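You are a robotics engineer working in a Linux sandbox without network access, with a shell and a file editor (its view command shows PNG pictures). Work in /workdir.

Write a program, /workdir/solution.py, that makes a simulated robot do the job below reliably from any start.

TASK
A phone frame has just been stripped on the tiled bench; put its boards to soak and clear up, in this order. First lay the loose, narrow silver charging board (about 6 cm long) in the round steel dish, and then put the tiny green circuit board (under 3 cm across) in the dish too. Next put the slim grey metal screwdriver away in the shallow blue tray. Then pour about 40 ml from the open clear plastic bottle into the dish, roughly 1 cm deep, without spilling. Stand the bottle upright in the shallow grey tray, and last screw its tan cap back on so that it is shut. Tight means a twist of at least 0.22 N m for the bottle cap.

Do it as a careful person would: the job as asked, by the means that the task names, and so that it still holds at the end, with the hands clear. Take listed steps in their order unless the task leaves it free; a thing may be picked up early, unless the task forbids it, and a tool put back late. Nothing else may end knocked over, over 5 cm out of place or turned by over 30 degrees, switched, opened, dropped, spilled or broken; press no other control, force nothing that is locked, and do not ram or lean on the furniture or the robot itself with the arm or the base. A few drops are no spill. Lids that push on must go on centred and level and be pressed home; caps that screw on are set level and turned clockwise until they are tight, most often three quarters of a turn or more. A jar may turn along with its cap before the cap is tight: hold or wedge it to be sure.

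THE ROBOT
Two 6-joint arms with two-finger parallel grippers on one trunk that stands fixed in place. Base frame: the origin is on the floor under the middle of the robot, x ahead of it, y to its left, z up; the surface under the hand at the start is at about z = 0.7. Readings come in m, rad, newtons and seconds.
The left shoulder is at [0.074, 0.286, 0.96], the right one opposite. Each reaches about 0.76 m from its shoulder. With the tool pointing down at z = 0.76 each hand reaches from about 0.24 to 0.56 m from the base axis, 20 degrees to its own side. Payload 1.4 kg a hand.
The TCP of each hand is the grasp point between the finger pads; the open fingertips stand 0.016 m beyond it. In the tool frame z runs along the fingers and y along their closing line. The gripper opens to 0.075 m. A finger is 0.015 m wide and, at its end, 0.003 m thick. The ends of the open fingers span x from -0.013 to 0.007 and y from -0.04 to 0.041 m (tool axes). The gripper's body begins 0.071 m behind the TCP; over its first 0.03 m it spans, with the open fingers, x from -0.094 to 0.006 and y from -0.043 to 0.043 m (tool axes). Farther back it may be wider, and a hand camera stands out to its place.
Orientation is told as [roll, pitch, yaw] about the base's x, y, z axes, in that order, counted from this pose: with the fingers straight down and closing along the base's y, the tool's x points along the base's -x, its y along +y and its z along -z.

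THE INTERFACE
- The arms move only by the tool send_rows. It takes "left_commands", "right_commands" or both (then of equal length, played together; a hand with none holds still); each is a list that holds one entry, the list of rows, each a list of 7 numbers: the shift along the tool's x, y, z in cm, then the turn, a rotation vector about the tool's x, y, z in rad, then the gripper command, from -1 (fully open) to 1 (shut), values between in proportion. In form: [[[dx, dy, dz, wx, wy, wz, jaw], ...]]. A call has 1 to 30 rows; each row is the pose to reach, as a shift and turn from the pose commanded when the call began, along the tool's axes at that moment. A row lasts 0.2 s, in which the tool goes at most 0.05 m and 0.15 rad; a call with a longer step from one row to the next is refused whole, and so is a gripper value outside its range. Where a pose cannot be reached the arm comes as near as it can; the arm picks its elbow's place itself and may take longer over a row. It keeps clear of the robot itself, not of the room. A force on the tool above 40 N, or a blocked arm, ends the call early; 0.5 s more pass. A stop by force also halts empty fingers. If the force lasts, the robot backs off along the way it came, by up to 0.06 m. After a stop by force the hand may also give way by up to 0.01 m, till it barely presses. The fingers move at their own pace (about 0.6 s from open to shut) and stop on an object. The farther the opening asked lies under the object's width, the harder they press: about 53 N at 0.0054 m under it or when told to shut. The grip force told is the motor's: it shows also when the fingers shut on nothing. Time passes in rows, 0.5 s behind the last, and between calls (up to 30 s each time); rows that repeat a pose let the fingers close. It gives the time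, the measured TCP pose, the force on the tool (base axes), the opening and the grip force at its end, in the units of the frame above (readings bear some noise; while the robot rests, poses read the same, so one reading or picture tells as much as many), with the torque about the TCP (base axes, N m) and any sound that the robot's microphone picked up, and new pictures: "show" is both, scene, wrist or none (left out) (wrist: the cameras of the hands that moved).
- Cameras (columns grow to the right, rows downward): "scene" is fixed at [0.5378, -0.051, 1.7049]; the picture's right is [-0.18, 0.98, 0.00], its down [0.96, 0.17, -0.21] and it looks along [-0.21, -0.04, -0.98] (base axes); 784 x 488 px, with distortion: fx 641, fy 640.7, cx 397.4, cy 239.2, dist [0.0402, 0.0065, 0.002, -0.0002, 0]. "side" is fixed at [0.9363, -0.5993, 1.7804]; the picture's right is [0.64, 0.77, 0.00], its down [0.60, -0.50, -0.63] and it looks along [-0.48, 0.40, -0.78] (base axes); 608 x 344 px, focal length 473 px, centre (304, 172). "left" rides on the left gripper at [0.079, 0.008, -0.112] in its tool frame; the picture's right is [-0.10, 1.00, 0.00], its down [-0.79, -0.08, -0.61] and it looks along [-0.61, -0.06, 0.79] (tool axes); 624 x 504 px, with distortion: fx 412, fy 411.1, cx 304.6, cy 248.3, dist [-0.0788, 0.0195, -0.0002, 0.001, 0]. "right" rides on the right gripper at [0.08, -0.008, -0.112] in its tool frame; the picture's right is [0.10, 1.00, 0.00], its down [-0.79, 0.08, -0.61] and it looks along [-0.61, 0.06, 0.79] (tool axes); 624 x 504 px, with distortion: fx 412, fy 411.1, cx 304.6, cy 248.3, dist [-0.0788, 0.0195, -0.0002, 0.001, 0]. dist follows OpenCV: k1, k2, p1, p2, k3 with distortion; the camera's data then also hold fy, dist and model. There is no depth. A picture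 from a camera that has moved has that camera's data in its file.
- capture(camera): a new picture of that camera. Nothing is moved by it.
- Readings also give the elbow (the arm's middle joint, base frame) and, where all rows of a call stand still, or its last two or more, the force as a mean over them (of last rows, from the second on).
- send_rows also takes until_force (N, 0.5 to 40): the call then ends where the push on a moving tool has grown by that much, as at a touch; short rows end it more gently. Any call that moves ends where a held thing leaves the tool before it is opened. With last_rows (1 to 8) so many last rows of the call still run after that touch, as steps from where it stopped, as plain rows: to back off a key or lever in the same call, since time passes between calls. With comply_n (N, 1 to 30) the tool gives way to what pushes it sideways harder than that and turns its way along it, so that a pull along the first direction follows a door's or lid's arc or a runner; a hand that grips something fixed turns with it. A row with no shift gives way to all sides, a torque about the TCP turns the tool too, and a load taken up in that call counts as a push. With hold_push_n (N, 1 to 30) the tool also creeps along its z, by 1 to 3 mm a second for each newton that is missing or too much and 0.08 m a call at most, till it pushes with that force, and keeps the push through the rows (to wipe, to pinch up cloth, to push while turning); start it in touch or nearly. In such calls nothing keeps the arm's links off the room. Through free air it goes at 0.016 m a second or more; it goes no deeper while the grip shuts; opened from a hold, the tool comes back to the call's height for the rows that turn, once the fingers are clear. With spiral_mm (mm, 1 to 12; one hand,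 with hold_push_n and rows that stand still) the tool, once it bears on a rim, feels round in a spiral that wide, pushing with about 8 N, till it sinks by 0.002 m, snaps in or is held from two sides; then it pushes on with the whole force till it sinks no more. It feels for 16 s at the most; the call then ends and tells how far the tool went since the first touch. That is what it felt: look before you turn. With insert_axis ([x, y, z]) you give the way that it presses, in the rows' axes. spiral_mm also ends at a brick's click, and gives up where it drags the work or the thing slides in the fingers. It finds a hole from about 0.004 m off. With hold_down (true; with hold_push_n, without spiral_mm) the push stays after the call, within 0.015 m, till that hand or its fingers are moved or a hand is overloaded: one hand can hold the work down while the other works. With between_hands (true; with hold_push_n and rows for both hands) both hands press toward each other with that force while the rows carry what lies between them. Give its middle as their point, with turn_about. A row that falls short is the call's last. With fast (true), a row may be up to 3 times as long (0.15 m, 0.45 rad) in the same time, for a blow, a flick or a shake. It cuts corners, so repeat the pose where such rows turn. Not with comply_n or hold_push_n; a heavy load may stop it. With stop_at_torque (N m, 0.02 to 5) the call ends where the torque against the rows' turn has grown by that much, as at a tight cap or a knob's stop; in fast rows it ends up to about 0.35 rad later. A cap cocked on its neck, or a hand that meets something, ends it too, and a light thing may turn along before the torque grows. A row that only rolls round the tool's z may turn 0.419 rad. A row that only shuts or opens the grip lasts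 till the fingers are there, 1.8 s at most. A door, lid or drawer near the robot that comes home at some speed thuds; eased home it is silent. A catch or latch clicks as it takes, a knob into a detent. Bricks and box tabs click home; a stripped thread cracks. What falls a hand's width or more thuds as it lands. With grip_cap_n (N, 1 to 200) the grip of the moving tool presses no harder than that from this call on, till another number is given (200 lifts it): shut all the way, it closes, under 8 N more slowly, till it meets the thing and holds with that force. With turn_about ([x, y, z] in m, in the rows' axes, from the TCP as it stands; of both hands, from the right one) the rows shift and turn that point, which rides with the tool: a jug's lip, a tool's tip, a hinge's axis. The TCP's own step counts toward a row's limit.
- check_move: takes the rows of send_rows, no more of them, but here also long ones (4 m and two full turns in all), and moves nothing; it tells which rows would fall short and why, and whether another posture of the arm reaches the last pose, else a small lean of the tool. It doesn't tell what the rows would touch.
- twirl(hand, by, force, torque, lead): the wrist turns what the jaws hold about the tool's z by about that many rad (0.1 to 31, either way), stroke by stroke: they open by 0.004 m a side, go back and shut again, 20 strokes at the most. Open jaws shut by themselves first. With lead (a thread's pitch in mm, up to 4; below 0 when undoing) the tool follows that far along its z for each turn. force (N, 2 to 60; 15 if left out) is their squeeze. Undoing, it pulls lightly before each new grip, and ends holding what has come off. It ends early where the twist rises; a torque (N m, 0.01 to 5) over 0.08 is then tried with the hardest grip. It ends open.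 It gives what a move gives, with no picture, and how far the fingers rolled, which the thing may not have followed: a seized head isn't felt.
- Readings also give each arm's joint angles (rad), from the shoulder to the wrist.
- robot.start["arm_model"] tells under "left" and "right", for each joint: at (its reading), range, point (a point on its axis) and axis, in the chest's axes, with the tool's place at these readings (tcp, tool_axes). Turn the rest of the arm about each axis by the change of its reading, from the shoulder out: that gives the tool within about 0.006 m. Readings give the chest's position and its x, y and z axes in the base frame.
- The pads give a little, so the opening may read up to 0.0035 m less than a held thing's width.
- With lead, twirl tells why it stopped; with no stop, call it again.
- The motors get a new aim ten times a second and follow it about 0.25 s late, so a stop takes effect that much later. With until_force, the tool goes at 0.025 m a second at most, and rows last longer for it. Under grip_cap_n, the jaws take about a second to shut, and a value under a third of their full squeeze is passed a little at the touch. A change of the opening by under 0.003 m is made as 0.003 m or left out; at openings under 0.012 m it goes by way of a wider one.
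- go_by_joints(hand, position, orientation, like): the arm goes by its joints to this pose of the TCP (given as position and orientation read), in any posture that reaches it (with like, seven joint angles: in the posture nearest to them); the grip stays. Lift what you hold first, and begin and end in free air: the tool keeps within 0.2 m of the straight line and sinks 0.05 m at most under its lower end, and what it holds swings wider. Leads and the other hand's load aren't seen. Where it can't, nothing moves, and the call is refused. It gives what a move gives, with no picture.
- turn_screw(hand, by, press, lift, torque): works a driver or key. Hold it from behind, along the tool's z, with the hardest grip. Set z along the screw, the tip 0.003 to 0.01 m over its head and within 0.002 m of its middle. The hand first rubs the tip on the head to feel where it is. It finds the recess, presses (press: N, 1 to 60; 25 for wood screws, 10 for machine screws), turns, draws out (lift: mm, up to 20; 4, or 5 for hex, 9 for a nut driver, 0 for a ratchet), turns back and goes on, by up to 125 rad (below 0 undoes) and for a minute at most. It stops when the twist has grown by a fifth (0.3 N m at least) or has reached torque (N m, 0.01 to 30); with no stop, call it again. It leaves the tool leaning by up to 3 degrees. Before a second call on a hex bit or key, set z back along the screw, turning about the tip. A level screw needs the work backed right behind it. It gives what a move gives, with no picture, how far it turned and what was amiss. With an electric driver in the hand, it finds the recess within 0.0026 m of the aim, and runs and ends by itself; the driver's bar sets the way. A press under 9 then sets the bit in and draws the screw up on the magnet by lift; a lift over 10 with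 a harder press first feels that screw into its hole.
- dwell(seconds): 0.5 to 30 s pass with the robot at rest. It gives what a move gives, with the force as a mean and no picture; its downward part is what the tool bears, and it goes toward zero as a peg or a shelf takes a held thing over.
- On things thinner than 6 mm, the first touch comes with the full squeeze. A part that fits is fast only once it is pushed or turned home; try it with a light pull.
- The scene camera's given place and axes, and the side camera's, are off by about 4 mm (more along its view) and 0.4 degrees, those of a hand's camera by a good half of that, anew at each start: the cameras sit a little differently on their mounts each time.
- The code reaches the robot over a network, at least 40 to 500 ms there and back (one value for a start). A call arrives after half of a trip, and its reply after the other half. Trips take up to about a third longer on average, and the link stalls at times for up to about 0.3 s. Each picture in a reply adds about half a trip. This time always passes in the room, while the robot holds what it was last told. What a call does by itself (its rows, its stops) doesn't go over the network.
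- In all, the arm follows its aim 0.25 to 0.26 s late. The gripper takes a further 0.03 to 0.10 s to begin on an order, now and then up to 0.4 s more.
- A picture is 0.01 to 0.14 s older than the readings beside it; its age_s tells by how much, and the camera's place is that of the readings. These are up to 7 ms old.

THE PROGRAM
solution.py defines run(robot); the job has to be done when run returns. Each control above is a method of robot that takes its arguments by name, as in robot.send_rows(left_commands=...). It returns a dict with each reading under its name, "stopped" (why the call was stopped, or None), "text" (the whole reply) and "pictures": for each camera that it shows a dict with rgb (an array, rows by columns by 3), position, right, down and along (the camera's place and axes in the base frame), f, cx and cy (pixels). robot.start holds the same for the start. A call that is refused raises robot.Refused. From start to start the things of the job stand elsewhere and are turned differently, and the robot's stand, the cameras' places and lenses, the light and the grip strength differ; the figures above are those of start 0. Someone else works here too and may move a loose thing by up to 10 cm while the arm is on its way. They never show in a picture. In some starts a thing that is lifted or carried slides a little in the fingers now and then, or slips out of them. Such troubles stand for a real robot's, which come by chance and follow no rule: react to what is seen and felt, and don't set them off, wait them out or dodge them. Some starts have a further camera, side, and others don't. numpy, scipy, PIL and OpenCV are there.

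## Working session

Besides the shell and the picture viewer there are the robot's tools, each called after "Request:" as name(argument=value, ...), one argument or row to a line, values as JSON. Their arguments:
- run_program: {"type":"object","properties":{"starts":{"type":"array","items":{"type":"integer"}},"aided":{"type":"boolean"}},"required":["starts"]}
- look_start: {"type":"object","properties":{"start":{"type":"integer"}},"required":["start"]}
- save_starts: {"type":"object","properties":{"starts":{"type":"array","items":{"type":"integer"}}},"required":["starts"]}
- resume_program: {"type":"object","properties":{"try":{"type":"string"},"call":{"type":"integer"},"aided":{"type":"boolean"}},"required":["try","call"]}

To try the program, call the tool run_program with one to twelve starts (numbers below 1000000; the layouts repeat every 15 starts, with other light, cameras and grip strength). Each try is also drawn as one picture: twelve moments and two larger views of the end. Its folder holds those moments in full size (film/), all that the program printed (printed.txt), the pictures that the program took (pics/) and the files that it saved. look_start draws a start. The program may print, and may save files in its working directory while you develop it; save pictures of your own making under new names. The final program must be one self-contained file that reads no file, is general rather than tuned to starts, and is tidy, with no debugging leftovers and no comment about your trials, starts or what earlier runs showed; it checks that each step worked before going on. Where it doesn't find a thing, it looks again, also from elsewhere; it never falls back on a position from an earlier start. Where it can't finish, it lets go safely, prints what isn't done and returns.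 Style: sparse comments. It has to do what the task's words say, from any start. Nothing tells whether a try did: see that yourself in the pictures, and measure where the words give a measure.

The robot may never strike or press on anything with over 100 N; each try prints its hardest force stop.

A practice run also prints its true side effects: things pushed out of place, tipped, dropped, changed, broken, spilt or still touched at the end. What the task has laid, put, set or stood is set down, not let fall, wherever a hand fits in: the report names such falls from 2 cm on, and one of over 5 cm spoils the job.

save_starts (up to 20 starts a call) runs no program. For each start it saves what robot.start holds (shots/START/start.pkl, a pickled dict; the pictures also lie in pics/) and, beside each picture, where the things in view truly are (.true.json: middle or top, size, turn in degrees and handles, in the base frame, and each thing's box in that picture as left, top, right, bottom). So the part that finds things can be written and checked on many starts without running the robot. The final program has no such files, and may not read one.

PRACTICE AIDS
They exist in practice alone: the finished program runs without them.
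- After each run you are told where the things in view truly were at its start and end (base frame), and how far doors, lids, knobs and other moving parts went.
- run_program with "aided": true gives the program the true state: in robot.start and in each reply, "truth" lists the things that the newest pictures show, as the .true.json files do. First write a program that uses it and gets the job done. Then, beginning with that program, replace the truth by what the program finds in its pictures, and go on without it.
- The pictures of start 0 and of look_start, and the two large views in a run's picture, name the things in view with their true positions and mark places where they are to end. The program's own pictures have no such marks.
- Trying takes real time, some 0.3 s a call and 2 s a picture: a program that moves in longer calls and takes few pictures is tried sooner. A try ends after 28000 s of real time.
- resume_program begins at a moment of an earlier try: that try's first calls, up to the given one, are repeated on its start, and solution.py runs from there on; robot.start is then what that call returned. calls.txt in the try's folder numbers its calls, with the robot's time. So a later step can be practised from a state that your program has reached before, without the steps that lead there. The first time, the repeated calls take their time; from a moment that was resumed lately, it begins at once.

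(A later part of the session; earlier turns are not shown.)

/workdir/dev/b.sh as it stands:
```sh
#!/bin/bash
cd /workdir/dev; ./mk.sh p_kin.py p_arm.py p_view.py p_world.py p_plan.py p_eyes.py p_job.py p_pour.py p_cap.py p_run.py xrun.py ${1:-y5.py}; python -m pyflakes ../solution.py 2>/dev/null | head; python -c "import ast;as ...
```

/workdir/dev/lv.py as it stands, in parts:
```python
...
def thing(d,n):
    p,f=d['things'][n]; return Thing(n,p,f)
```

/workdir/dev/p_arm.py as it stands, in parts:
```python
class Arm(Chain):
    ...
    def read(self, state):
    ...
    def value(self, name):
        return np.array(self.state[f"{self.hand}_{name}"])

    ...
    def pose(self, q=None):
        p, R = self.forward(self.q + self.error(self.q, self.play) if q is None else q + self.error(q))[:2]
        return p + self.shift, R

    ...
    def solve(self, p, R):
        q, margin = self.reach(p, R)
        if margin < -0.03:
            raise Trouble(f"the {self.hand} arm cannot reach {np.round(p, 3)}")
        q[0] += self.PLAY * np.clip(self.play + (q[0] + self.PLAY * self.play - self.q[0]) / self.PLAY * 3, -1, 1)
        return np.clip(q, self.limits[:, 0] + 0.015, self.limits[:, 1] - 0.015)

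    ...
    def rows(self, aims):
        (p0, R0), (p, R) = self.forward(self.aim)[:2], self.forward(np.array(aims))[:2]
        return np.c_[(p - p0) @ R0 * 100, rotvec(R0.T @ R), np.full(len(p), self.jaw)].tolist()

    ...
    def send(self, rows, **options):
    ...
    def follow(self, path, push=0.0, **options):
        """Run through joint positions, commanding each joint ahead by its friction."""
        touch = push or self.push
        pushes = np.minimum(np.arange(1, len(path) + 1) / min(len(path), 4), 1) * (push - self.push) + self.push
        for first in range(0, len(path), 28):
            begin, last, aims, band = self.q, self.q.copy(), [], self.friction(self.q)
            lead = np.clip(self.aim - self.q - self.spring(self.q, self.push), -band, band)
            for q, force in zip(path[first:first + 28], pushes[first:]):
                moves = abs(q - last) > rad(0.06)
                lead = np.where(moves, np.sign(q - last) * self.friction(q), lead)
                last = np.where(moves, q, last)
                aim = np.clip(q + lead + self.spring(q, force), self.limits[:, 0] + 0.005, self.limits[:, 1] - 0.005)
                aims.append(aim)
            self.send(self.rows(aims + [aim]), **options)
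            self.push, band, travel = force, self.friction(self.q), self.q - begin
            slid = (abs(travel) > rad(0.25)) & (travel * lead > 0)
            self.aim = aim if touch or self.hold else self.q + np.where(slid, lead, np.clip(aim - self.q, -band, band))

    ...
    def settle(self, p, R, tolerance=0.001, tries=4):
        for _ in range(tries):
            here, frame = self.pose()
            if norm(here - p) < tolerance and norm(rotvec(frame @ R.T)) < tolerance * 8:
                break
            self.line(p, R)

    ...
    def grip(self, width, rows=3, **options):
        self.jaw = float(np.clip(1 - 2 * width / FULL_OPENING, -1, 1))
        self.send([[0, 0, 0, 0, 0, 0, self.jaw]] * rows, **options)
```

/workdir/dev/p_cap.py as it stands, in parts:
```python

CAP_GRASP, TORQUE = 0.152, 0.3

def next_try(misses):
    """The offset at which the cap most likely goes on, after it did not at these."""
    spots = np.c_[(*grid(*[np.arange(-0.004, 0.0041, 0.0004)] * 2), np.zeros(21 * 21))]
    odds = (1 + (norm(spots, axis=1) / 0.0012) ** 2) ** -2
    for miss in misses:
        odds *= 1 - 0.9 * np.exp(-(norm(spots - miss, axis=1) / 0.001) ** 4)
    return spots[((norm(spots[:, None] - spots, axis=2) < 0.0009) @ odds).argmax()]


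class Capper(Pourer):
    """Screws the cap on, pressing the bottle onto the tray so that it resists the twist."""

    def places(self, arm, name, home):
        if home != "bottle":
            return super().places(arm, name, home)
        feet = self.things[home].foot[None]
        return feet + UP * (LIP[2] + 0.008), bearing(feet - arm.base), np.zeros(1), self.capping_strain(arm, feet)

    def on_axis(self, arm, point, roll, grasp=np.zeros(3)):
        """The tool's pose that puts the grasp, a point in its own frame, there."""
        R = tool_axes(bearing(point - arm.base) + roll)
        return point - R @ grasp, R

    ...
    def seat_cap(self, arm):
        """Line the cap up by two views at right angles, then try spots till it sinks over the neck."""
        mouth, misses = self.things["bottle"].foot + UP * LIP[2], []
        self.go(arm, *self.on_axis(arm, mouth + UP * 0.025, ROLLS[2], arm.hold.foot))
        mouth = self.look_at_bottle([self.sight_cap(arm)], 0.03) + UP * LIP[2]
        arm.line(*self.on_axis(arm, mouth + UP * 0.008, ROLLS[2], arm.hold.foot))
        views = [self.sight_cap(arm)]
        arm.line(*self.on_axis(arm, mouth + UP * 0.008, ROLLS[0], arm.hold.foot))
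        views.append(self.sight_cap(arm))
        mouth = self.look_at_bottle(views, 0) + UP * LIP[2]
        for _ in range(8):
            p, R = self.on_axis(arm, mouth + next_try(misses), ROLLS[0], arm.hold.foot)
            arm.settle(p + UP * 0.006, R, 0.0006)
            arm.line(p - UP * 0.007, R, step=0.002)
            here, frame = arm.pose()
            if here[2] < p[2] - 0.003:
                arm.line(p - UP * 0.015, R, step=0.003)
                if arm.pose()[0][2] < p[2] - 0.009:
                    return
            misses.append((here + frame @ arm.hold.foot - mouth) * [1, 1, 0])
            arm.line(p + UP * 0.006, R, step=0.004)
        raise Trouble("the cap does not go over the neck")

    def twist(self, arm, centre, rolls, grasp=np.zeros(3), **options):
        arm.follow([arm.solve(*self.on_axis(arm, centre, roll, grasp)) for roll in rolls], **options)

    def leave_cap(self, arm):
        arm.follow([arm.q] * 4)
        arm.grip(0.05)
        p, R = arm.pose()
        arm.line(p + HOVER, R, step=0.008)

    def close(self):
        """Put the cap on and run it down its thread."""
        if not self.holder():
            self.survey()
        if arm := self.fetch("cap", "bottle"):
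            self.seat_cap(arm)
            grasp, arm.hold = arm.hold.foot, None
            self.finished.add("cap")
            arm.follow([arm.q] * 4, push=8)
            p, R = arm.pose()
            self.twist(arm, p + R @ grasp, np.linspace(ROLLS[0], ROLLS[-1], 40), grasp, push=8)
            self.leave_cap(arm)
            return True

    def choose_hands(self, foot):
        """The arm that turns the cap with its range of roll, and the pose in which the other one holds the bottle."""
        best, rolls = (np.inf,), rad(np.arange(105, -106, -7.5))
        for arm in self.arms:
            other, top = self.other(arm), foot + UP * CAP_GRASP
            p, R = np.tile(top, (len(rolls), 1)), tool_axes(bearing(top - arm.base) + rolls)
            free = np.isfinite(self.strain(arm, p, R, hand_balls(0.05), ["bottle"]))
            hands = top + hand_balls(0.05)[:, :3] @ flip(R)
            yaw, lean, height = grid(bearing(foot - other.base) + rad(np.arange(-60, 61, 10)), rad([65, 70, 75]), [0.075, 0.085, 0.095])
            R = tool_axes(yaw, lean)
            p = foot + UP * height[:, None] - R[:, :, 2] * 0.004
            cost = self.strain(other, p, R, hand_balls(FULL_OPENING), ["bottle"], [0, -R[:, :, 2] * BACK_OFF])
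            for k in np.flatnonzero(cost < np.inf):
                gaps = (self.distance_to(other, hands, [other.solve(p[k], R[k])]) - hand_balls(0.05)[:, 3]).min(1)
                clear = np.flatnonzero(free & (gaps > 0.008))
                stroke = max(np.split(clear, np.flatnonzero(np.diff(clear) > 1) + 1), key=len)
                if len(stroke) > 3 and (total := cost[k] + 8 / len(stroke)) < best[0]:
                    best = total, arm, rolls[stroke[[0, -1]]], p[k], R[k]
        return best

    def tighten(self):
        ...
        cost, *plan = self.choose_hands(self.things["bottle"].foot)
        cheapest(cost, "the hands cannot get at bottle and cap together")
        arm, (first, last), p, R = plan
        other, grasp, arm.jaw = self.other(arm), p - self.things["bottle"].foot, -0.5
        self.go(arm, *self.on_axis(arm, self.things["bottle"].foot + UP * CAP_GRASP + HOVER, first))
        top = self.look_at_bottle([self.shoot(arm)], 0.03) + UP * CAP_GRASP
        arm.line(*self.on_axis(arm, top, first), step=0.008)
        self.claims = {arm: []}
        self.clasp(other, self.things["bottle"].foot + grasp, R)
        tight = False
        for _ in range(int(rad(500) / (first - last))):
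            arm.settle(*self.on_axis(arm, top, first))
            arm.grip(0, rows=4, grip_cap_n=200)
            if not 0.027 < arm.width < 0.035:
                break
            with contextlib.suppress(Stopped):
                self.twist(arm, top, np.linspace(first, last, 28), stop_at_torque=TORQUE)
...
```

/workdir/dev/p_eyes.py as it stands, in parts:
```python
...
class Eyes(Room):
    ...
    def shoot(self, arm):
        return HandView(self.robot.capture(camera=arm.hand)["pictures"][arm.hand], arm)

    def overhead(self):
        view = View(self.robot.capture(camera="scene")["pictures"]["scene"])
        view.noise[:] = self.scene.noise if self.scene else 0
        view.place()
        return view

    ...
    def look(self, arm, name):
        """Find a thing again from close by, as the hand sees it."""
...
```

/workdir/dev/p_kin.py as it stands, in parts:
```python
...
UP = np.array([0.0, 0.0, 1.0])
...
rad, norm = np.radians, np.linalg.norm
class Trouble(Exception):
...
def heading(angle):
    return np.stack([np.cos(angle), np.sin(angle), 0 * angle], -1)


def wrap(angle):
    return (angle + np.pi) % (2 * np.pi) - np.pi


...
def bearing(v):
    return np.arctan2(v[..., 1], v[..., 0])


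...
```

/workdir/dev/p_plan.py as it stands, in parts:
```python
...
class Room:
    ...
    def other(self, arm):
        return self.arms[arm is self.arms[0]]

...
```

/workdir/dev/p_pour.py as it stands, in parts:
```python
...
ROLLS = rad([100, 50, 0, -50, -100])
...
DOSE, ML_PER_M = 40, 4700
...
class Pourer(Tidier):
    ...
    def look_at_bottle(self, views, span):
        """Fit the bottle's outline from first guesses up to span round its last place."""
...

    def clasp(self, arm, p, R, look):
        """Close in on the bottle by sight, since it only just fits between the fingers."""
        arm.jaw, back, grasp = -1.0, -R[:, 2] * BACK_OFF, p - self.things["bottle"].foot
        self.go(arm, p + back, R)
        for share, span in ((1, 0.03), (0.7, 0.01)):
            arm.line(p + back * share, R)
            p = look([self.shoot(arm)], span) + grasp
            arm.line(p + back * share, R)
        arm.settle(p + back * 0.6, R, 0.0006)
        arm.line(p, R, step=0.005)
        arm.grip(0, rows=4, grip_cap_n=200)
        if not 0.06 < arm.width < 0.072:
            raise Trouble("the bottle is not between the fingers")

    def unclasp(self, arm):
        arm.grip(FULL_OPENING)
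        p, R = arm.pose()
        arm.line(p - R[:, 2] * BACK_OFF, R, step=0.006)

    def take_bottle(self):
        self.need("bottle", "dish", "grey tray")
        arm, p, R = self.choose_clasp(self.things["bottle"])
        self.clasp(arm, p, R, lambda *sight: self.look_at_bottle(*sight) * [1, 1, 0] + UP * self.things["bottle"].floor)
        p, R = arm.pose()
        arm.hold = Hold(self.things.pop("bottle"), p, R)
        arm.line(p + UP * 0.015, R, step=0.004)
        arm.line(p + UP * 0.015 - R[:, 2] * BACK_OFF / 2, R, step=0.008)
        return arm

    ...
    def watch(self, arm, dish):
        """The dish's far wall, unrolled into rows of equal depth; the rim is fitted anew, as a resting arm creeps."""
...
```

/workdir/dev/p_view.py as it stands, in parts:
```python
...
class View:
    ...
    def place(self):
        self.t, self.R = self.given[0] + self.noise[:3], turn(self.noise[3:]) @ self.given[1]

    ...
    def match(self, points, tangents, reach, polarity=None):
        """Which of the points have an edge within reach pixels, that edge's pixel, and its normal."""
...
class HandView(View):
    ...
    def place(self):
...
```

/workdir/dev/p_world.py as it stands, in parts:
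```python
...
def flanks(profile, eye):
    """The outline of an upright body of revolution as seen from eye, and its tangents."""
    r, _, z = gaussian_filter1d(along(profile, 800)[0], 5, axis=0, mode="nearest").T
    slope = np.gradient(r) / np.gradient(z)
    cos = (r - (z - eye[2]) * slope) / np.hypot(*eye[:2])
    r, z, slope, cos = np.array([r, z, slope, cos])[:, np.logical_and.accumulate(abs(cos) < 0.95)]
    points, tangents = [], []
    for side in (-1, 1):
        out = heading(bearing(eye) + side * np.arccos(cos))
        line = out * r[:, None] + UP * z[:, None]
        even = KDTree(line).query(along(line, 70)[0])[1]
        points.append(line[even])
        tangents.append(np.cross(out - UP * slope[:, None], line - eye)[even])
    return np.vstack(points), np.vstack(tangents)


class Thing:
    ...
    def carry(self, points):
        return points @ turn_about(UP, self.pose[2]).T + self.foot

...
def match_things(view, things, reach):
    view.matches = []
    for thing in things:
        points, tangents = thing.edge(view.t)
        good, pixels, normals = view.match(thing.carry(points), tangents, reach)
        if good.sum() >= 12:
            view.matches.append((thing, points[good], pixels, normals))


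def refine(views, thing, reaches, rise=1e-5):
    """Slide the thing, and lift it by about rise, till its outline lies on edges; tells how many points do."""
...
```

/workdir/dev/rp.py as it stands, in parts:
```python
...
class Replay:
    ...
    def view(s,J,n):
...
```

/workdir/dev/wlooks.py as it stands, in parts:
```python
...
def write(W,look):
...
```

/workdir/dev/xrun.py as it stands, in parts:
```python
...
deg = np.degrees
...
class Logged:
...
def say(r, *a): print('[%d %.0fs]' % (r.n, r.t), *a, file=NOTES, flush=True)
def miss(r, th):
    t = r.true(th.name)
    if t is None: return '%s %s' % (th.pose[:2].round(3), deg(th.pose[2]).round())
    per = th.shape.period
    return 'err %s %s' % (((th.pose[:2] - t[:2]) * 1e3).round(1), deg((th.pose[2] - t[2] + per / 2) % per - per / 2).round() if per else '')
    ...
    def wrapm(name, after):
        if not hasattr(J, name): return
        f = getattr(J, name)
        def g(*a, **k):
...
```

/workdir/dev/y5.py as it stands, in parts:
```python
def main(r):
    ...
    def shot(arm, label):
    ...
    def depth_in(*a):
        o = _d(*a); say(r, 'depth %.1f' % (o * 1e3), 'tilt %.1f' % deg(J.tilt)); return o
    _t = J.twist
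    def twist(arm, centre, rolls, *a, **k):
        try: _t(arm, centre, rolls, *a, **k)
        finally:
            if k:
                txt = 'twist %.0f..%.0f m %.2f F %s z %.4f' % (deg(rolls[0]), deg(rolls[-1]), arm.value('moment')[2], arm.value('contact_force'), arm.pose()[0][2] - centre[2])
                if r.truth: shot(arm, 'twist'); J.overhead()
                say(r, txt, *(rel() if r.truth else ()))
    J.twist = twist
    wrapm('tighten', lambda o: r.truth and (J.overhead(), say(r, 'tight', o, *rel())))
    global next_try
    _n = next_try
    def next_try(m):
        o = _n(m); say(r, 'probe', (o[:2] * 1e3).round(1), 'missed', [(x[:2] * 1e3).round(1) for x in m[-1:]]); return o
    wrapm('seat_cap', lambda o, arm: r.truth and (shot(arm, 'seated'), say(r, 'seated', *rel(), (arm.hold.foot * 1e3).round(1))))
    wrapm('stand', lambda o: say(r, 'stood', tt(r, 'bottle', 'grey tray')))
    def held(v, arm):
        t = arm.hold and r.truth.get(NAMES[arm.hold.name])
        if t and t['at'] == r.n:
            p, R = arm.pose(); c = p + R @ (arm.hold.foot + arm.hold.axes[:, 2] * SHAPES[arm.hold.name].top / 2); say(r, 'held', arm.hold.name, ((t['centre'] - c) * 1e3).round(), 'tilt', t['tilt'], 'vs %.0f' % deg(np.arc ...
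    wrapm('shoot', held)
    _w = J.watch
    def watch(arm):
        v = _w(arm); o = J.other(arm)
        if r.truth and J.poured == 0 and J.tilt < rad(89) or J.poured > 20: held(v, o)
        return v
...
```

```bash
cd /workdir/dev; cat > ed.py <<'E'
def sub(f,a,b):
    s=open(f).read(); assert s.count(a)==1,(f,s.count(a),a); open(f,'w').write(s.replace(a,b))
def between(f,a,b,new):
    s=open(f).read(); i=s.index(a); j=s.index(b,i) if b else len(s); open(f,'w').write(s[:i]+new+s[j:])
E
python - <<'E'
from ed import *
sub('p_pour.py','''        self.clasp(arm, p, R, lambda *sight: self.look_at_bottle(*sight) * [1, 1, 0] + UP * self.things["bottle"].floor)
''','''        self.clasp(arm, p, R)
''')
sub('p_pour.py','''    def clasp(self, arm, p, R, look):''','''    def look_across(self, view):
        """Correct the bottle's place only across the line of sight."""
        bottle, seen = self.things["bottle"], copy.copy(self.things["bottle"])
        refine([view], seen, (12, 6, 2.5), 0.002)
        across = heading(bearing(bottle.foot - view.t) + np.pi / 2)
        bottle.pose = bottle.pose + across * np.clip((seen.foot - bottle.foot) @ across, -0.006, 0.006)

    def clasp(self, arm, p, R, just_seen=False):''')
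sub('p_pour.py','''            p = look([self.shoot(arm)], span) + grasp
''','''            if just_seen:
                self.look_across(self.shoot(arm))
            else:
                self.look_at_bottle([self.shoot(arm)], span)
            p = self.things["bottle"].foot + grasp
''')
sub('p_world.py','''    points, tangents = [], []
    for side in (-1, 1):
        out = heading''','''    points, tangents = [np.zeros((0, 3))], [np.zeros((0, 3))]
    for side in (-1, 1) if len(r) > 1 else ():
        out = heading''')
sub('p_world.py','''        good, pixels, normals = view.match(thing.carry(points), tangents, reach)
        if good.sum() >= 12:
            view.matches.append((thing, points[good], pixels, normals))
''','''        if len(points):
            good, pixels, normals = view.match(thing.carry(points), tangents, reach)
            view.matches += [(thing, points[good], pixels, normals)] * (good.sum() >= 12)
''')
sub('p_world.py','''* (good.sum() >= 12)''','''if good.sum() >= 12 else []''')
sub('p_arm.py','''            self.send(self.rows(aims + [aim]), **options)
''','''            # A stop on torque takes its axis from the first row.
            self.send([[0, 0, 0, 0, 0, 0.02, self.jaw]] * ("stop_at_torque" in options) + self.rows(aims + [aim]), **options)
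''')
between('p_cap.py','CAP_GRASP, TORQUE','def next_try','''CAP_GRASP, TORQUE = 0.152, 0.4


''')
sub('p_cap.py','''"""Screws the cap on, pressing the bottle onto the tray so that it resists the twist."""''','''"""Runs the cap on with one hand, and tightens it while the other hand holds the bottle."""''')
between('p_cap.py','    def twist(','    def leave_cap','''    def twist(self, arm, centre, first, last, grasp=np.zeros(3), step=0.08, **options):
        rolls = np.linspace(first, last, int(abs(last - first) / step) + 2)[1:]
        arm.follow([arm.solve(*self.on_axis(arm, centre, roll, grasp)) for roll in rolls], **options)

''')
between('p_cap.py','            self.seat_cap(arm)\n','    def choose_hands','''            mouth = self.seat_cap(arm)
            arm.follow([arm.q] * 4, push=8)
            (p, R), grasp = arm.pose(), arm.hold.foot
            self.twist(arm, p + R @ grasp, ROLLS[0], ROLLS[-1], grasp, push=8)
            if arm.pose()[0][2] - grasp[2] > mouth[2] - 0.012:
                self.twist(arm, p + R @ grasp, ROLLS[-1], ROLLS[0], grasp, push=3)
                raise Trouble("the cap does not run down its thread")
            arm.hold = None
            self.finished.add("cap")
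            self.leave_cap(arm)
            return True

''')
sub('p_cap.py','''                if arm.pose()[0][2] < p[2] - 0.009:
                    return
''','''                if arm.pose()[0][2] < p[2] - 0.009:
                    return mouth
''')
between('p_cap.py','        self.clasp(other,',None,'''        self.clasp(other, self.things["bottle"].foot + grasp, R, just_seen=True)
        tight = False
        for _ in range(int(rad(500) / (first - last))):
            arm.settle(*self.on_axis(arm, top, first))
            arm.grip(0, rows=4, grip_cap_n=200)
            if not 0.027 < arm.width < 0.035:
                break
            if tight := self.resists(arm, top, first, last):
                break
            arm.grip(0.05)
            self.twist(arm, top, last, first)
        arm.grip(0.05)
        self.unclasp(other)
        self.leave_cap(arm)
        self.claims = {}
        return tight

    def resists(self, arm, top, roll, last):
        """Turn the gripped cap; it counts as tight when it stops the hand twice at nearly the same place."""
        stops = 0
        while roll > last:
            try:
                self.twist(arm, top, roll, last, stop_at_torque=TORQUE)
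                return False
            except Stopped as stop:
                if "torque" not in str(stop):
                    raise
            begun, roll = roll, wrap(bearing(-arm.pose()[1][:, 0]) - bearing(top - arm.base))
            if stops and begun - roll < rad(20):
                return True
            stops += 1
''')
E
python - <<'E'
from ed import *
sub('y5.py','''    def twist(arm, centre, rolls, *a, **k):
        try: _t(arm, centre, rolls, *a, **k)
        finally:
            if k:
                txt = 'twist %.0f..%.0f m %.2f F %s z %.4f' % (deg(rolls[0]), deg(rolls[-1]), arm.value('moment')[2], arm.value('contact_force'), arm.pose()[0][2] - centre[2])
                if r.truth: shot(arm, 'twist'); J.overhead()''','''    def twist(arm, centre, first, last, *a, **k):
        try: _t(arm, centre, first, last, *a, **k)
        finally:
            if k:
                txt = 'twist %.0f..%.0f at %.0f m %.2f z %.1f' % (deg(first), deg(last), deg(wrap(bearing(-arm.pose()[1][:, 0]) - bearing(centre - arm.base))), arm.value('moment')[2], (arm.pose()[0][2] - .016 - r.mouth[2]) * 1e3)
                if r.truth: J.overhead(); shot(arm, 'twist')''')
sub('y5.py',"wrapm('seat_cap', lambda o, arm: r.truth and (","wrapm('seat_cap', lambda o, arm: setattr(r, 'mouth', o) or r.truth and (")
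sub('y5.py',"say(r, 'depth %.1f' % (o * 1e3), 'tilt %.1f' % deg(J.tilt)); return o","say(r, 'depth %.1f' % (o * 1e3), 'tilt %.1f' % deg(J.tilt), 'ml %.0f' % (o * ML_PER_M)); return o")
sub('y5.py','''    def watch(arm):
        v = _w(arm); o = J.other(arm)
        if r.truth and J.poured == 0 and J.tilt < rad(89) or J.poured > 20: held(v, o)''','''    def watch(arm, d):
        v = _w(arm, d); o = J.other(arm)
        if r.truth and (J.tilt < rad(89) or J.poured > 30): held(v, o)''')
sub('y5.py',"    wrapm('stand',","    wrapm('look_across', lambda o, v: say(r, 'across', miss(r, J.things['bottle'])))\n    wrapm('stand',")
E
cat > nt.sh <<'E'
#!/bin/bash
for d in /workdir/runs/$1*; do echo == $(basename $d); cut -c1-${W:-170} $d/notes.txt | grep -v "MISSING'\]" | grep -v "depth 0.0" | sed 's/; the commanded pose.*//; s/send_rows stopped in//' | awk '{k=$0; sub(/^\[[^]]*\]/,"",k); if (k ~ /HELPED|survey/ && seen[k]++) next; print}' | grep -Ev "${X:-zzzz}"; done
E
chmod +x nt.sh; ./b.sh
```

```text
(no output)
```

Request:
run_program(
  starts=[228,229,230,236,237],
  aided=true,
)

```text
start 228: the program ran to its end; ended at 613 s after 256 calls; force stops 0; side effects: none; picture: runs/047_start228/film.png
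truly, at the start (base frame, m): charging board middle [0.374, 0.064, 0.702], turned -70.0 degrees; dish top [0.479, 0.01, 0.704], turned -144.0 degrees; small circuit board middle [0.272, 0.097, 0.701], turned 152.0 degrees; steel alcohol dish middle [0.479, 0.01, 0.716], turned -144.0 degrees; grey precision screwdriver middle [0.275, 0.33, 0.704], turned -80.0 degrees; board tray top [0.52, 0.19, 0.702], turned -90.0 degrees; alcohol bottle middle [0.591, -0.24, 0.778], turned 148.0 degrees; scrap tray top [0.34, -0.18, 0.702], turned 108.0 degrees; bottle cap middle [0.34, -0.01, 0.711], turned -90.0 degrees; grey scrap tray middle [0.34, -0.18, 0.712], turned 108.0 degrees; blue board tray middle [0.52, 0.19, 0.712], turned -90.0 degrees; foil tape strip middle [0.584, -0.012, 0.702], turned -90.0 degrees; foil tape tail middle [0.604, -0.012, 0.702], turned to -0.2 degrees (shut 0.0, open 100.0); empty red can middle [0.566, 0.404, 0.768], turned -132.0 degrees; foil tape tail middle [0.62, -0.012, 0.702], turned to 0.2 degrees (shut 0.0, open 100.0); stripped phone frame middle [0.6, -0.05, 0.703], turned -90.0 degrees
truly, at the end (base frame, m): charging board middle [0.476, 0.008, 0.706], turned -30.0 degrees; dish top [0.478, 0.01, 0.704], turned -143.0 degrees; small circuit board middle [0.48, 0.017, 0.708], turned 53.0 degrees; steel alcohol dish middle [0.478, 0.01, 0.716], turned -143.0 degrees; grey precision screwdriver middle [0.519, 0.19, 0.706], turned -100.0 degrees; board tray top [0.522, 0.19, 0.702], turned -90.0 degrees; alcohol bottle middle [0.325, -0.178, 0.78], turned -159.0 degrees; scrap tray top [0.34, -0.18, 0.702], turned 108.0 degrees; bottle cap middle [0.325, -0.178, 0.85], turned 56.0 degrees; grey scrap tray middle [0.34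, -0.18, 0.712], turned 108.0 degrees; empty red can middle [0.566, 0.404, 0.768], turned -132.0 degrees; blue board tray middle [0.522, 0.19, 0.712], turned -90.0 degrees
truly, parts that move: foil tape tail turns from 0 (shut) to 100 (open) degrees: -0.2 at the start, -0.2 to -0.2 on the way, -0.2 at the end; foil tape tail turns from 0 (shut) to 100 (open) degrees: 0.2 at the start, 0.2 to 0.2 on the way, 0.2 at the end; near board catch slides from 0 (shut) to 1 (open) mm: -0 at the start, -0 to -0 on the way, -0 at the end; far board catch slides from 0 (shut) to 1 (open) mm: -0 at the start, -0 to -0 on the way, -0 at the end; curved tweezers arm turns from 0 (shut) to 4 (open) degrees: -0 at the start, -0 to -0 on the way, -0 at the end; foil tape tail turns from 0 (shut) to 100 (open) degrees: -0.2 at the start, -0.2 to -0.2 on the way, -0.2 at the end

start 229: the program ran to its end; ended at 563 s after 246 calls; force stops 0; side effects: none; picture: runs/047_start229/film.png
truly, at the start (base frame, m): charging board middle [0.351, 0.145, 0.702], turned 121.0 degrees; dish top [0.449, 0.091, 0.704], turned 64.0 degrees; small circuit board middle [0.324, 0.197, 0.701], turned 99.0 degrees; steel alcohol dish middle [0.449, 0.091, 0.716], turned 64.0 degrees; grey precision screwdriver middle [0.38, 0.282, 0.704], turned 151.0 degrees; board tray top [0.52, 0.29, 0.702], turned -90.0 degrees; alcohol bottle middle [0.587, -0.184, 0.778], turned 6.0 degrees; scrap tray top [0.382, -0.128, 0.702], turned 18.0 degrees; bottle cap middle [0.34, 0.09, 0.711], turned -90.0 degrees; grey scrap tray middle [0.382, -0.128, 0.712], turned 18.0 degrees; blue board tray middle [0.52, 0.29, 0.712], turned -90.0 degrees; foil tape strip middle [0.584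, 0.088, 0.702], turned -90.0 degrees; stripped phone frame middle [0.6, 0.05, 0.703], turned -90.0 degrees; foil tape tail middle [0.604, 0.088, 0.702], turned to -0.2 degrees (shut 0.0, open 100.0); foil tape tail middle [0.62, 0.088, 0.702], turned to 0.2 degrees (shut 0.0, open 100.0)
truly, at the end (base frame, m): charging board middle [0.447, 0.092, 0.706], turned 141.0 degrees; dish top [0.451, 0.089, 0.704], turned 64.0 degrees; small circuit board middle [0.446, 0.102, 0.707], turned 76.0 degrees; steel alcohol dish middle [0.451, 0.089, 0.716], turned 64.0 degrees; grey precision screwdriver middle [0.517, 0.294, 0.706], turned 110.0 degrees; board tray top [0.52, 0.29, 0.702], turned -90.0 degrees; alcohol bottle middle [0.374, -0.124, 0.78], turned 66.0 degrees; scrap tray top [0.382, -0.128, 0.702], turned 17.0 degrees; bottle cap middle [0.374, -0.124, 0.85], turned 6.0 degrees; empty red can middle [0.566, 0.504, 0.768], turned -132.0 degrees; blue board tray middle [0.52, 0.29, 0.712], turned -90.0 degrees; grey scrap tray middle [0.382, -0.128, 0.712], turned 17.0 degrees; sponge middle [0.43, -0.658, 0.716]
truly, parts that move: foil tape tail turns from 0 (shut) to 100 (open) degrees: -0.2 at the start, -0.2 to -0.2 on the way, -0.2 at the end; foil tape tail turns from 0 (shut) to 100 (open) degrees: 0.2 at the start, 0.2 to 0.2 on the way, 0.2 at the end; far board catch slides from 0 (shut) to 1 (open) mm: -0 at the start, -0 to -0 on the way, -0 at the end; near board catch slides from 0 (shut) to 1 (open) mm: -0 at the start, -0 to -0 on the way, -0 at the end; foil tape tail turns from 0 (shut) to 100 (open) degrees: -0.2 at the start, -0.2 to -0.2 on the way, -0.2 at the end

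start 230: the program ran to its end; ended at 707 s after 273 calls; force stops 0; side effects: none; picture: runs/047_start230/film.png
truly, at the start (base frame, m): charging board middle [0.41, 0.084, 0.702], turned -163.0 degrees; dish top [0.435, -0.01, 0.704], turned 87.0 degrees; small circuit board middle [0.259, 0.103, 0.701], turned 40.0 degrees; steel alcohol dish middle [0.435, -0.01, 0.716], turned 87.0 degrees; grey precision screwdriver middle [0.362, 0.28, 0.704], turned -155.0 degrees; board tray top [0.52, 0.19, 0.702], turned -90.0 degrees; alcohol bottle middle [0.628, -0.363, 0.778], turned 97.0 degrees; scrap tray top [0.355, -0.263, 0.702], turned 58.0 degrees; grey scrap tray middle [0.355, -0.263, 0.712], turned 58.0 degrees; bottle cap middle [0.34, -0.01, 0.711], turned -90.0 degrees; blue board tray middle [0.52, 0.19, 0.712], turned -90.0 degrees; stripped phone frame middle [0.6, -0.05, 0.703], turned -90.0 degrees; foil tape strip middle [0.584, -0.012, 0.702], turned -90.0 degrees; foil tape tail middle [0.604, -0.012, 0.702], turned to -0.2 degrees (shut 0.0, open 100.0); empty red can middle [0.566, 0.404, 0.768], turned -132.0 degrees; foil tape tail middle [0.62, -0.012, 0.702], turned to 0.2 degrees (shut 0.0, open 100.0)
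truly, at the end (base frame, m): charging board middle [0.432, -0.007, 0.706], turned 150.0 degrees; dish top [0.435, -0.01, 0.704], turned 87.0 degrees; small circuit board middle [0.435, -0.013, 0.708], turned 11.0 degrees; steel alcohol dish middle [0.435, -0.01, 0.716], turned 87.0 degrees; grey precision screwdriver middle [0.519, 0.189, 0.706], turned -110.0 degrees; board tray top [0.52, 0.19, 0.702], turned -90.0 degrees; alcohol bottle middle [0.336, -0.255, 0.78], turned 169.0 degrees; scrap tray top [0.356, -0.263, 0.702], turned 58.0 degrees; bottle cap middle [0.336, -0.255, 0.85], turned 116.0 degrees; grey scrap tray middle [0.356, -0.263, 0.712], turned 58.0 degrees; empty red can middle [0.566, 0.404, 0.768], turned -132.0 degrees
truly, parts that move: foil tape tail turns from 0 (shut) to 100 (open) degrees: -0.2 at the start, -0.2 to -0.2 on the way, -0.2 at the end; foil tape tail turns from 0 (shut) to 100 (open) degrees: 0.2 at the start, 0.2 to 0.2 on the way, 0.2 at the end; foil tape tail turns from 0 (shut) to 100 (open) degrees: -0.2 at the start, -0.2 to -0.2 on the way, -0.2 at the end; near board catch slides from 0 (shut) to 1 (open) mm: -0 at the start, -0 to -0 on the way, -0 at the end; far board catch slides from 0 (shut) to 1 (open) mm: -0 at the start, -0 to -0 on the way, -0 at the end; pliers handle turns from 0 (shut) to 38 (open) degrees: 0 at the start, 0 to 0 on the way, 0 at the end

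start 236: the program ran to its end; ended at 610 s after 258 calls; force stops 0; side effects: none; picture: runs/047_start236/film.png
truly, at the start (base frame, m): charging board middle [0.376, -0.003, 0.702], turned 118.0 degrees; dish top [0.529, -0.006, 0.704], turned -31.0 degrees; small circuit board middle [0.529, 0.183, 0.701], turned -92.0 degrees; steel alcohol dish middle [0.529, -0.006, 0.716], turned -31.0 degrees; grey precision screwdriver middle [0.497, 0.293, 0.704], turned 108.0 degrees; board tray top [0.62, 0.19, 0.702], turned -90.0 degrees; alcohol bottle middle [0.641, -0.271, 0.778], turned 92.0 degrees; scrap tray top [0.444, -0.303, 0.702], turned -81.0 degrees; bottle cap middle [0.44, -0.01, 0.711], turned -90.0 degrees; grey scrap tray middle [0.444, -0.303, 0.712], turned -81.0 degrees; blue board tray middle [0.62, 0.19, 0.712], turned -90.0 degrees
truly, at the end (base frame, m): charging board middle [0.527, -0.007, 0.706], turned 119.0 degrees; dish top [0.529, -0.006, 0.704], turned -31.0 degrees; small circuit board middle [0.528, -0.006, 0.708], turned -41.0 degrees; steel alcohol dish middle [0.529, -0.006, 0.716], turned -31.0 degrees; grey precision screwdriver middle [0.62, 0.19, 0.706], turned 50.0 degrees; board tray top [0.62, 0.19, 0.702], turned -90.0 degrees; alcohol bottle middle [0.429, -0.3, 0.78], turned 128.0 degrees; scrap tray top [0.444, -0.303, 0.702], turned -81.0 degrees; bottle cap middle [0.429, -0.3, 0.85], turned -36.0 degrees; grey scrap tray middle [0.444, -0.303, 0.712], turned -81.0 degrees
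truly, parts that move: foil tape tail turns from 0 (shut) to 100 (open) degrees: -0.2 at the start, -0.2 to -0.2 on the way, -0.2 at the end; foil tape tail turns from 0 (shut) to 100 (open) degrees: 0.2 at the start, 0.2 to 0.2 on the way, 0.2 at the end; far board catch slides from 0 (shut) to 1 (open) mm: -0 at the start, -0 to -0 on the way, -0 at the end; near board catch slides from 0 (shut) to 1 (open) mm: -0 at the start, -0 to -0 on the way, -0 at the end; foil tape tail turns from 0 (shut) to 100 (open) degrees: -0.2 at the start, -0.2 to -0.2 on the way, -0.2 at the end; curved tweezers arm turns from 0 (shut) to 4 (open) degrees: -0 at the start, -0 to -0 on the way, -0 at the end

start 237: the program ran to its end; ended at 659 s after 273 calls; force stops 0; side effects: none; picture: runs/047_start237/film.png
truly, at the start (base frame, m): charging board middle [0.257, 0.194, 0.702], turned -132.0 degrees; dish top [0.395, 0.003, 0.704], turned 136.0 degrees; small circuit board middle [0.213, 0.139, 0.701], turned -82.0 degrees; steel alcohol dish middle [0.395, 0.003, 0.716], turned 136.0 degrees; grey precision screwdriver middle [0.339, 0.331, 0.704], turned -127.0 degrees; board tray top [0.47, 0.19, 0.702], turned -90.0 degrees; alcohol bottle middle [0.495, -0.281, 0.778], turned -156.0 degrees; scrap tray top [0.305, -0.16, 0.702], turned -10.0 degrees; bottle cap middle [0.29, -0.01, 0.711], turned -90.0 degrees; grey scrap tray middle [0.305, -0.16, 0.712], turned -10.0 degrees; blue board tray middle [0.47, 0.19, 0.712], turned -90.0 degrees; foil tape strip middle [0.534, -0.012, 0.702], turned -90.0 degrees; foil tape tail middle [0.554, -0.012, 0.702], turned to -0.2 degrees (shut 0.0, open 100.0); stripped phone frame middle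 [0.55, -0.05, 0.703], turned -90.0 degrees; foil tape tail middle [0.57, -0.012, 0.702], turned to 0.2 degrees (shut 0.0, open 100.0); empty red can middle [0.516, 0.404, 0.768], turned -132.0 degrees
truly, at the end (base frame, m): charging board middle [0.398, 0.003, 0.706], turned -63.0 degrees; dish top [0.397, 0.004, 0.704], turned 133.0 degrees; small circuit board middle [0.395, -0.003, 0.708], turned -101.0 degrees; steel alcohol dish middle [0.397, 0.004, 0.716], turned 133.0 degrees; grey precision screwdriver middle [0.469, 0.195, 0.706], turned -119.0 degrees; board tray top [0.47, 0.19, 0.702], turned -90.0 degrees; alcohol bottle middle [0.286, -0.162, 0.78], turned -99.0 degrees; scrap tray top [0.305, -0.16, 0.702], turned -10.0 degrees; bottle cap middle [0.286, -0.162, 0.85], turned -5.0 degrees; empty red can middle [0.516, 0.404, 0.768], turned -132.0 degrees; grey scrap tray middle [0.305, -0.16, 0.712], turned -10.0 degrees; blue board tray middle [0.47, 0.19, 0.712], turned -90.0 degrees; narrow charger lead tip middle [0.543, -0.493, 0.703], turned 179.0 degrees
truly, parts that move: foil tape tail turns from 0 (shut) to 100 (open) degrees: -0.2 at the start, -0.2 to -0.2 on the way, -0.2 at the end; foil tape tail turns from 0 (shut) to 100 (open) degrees: 0.2 at the start, 0.2 to 0.2 on the way, 0.2 at the end; near board catch slides from 0 (shut) to 1 (open) mm: -0 at the start, -0 to -0 on the way, -0 at the end; foil tape tail turns from 0 (shut) to 100 (open) degrees: -0.2 at the start, -0.2 to -0.2 on the way, -0.2 at the end; far board catch slides from 0 (shut) to 1 (open) mm: -0 at the start, -0 to -0 on the way, -0 at the end
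```

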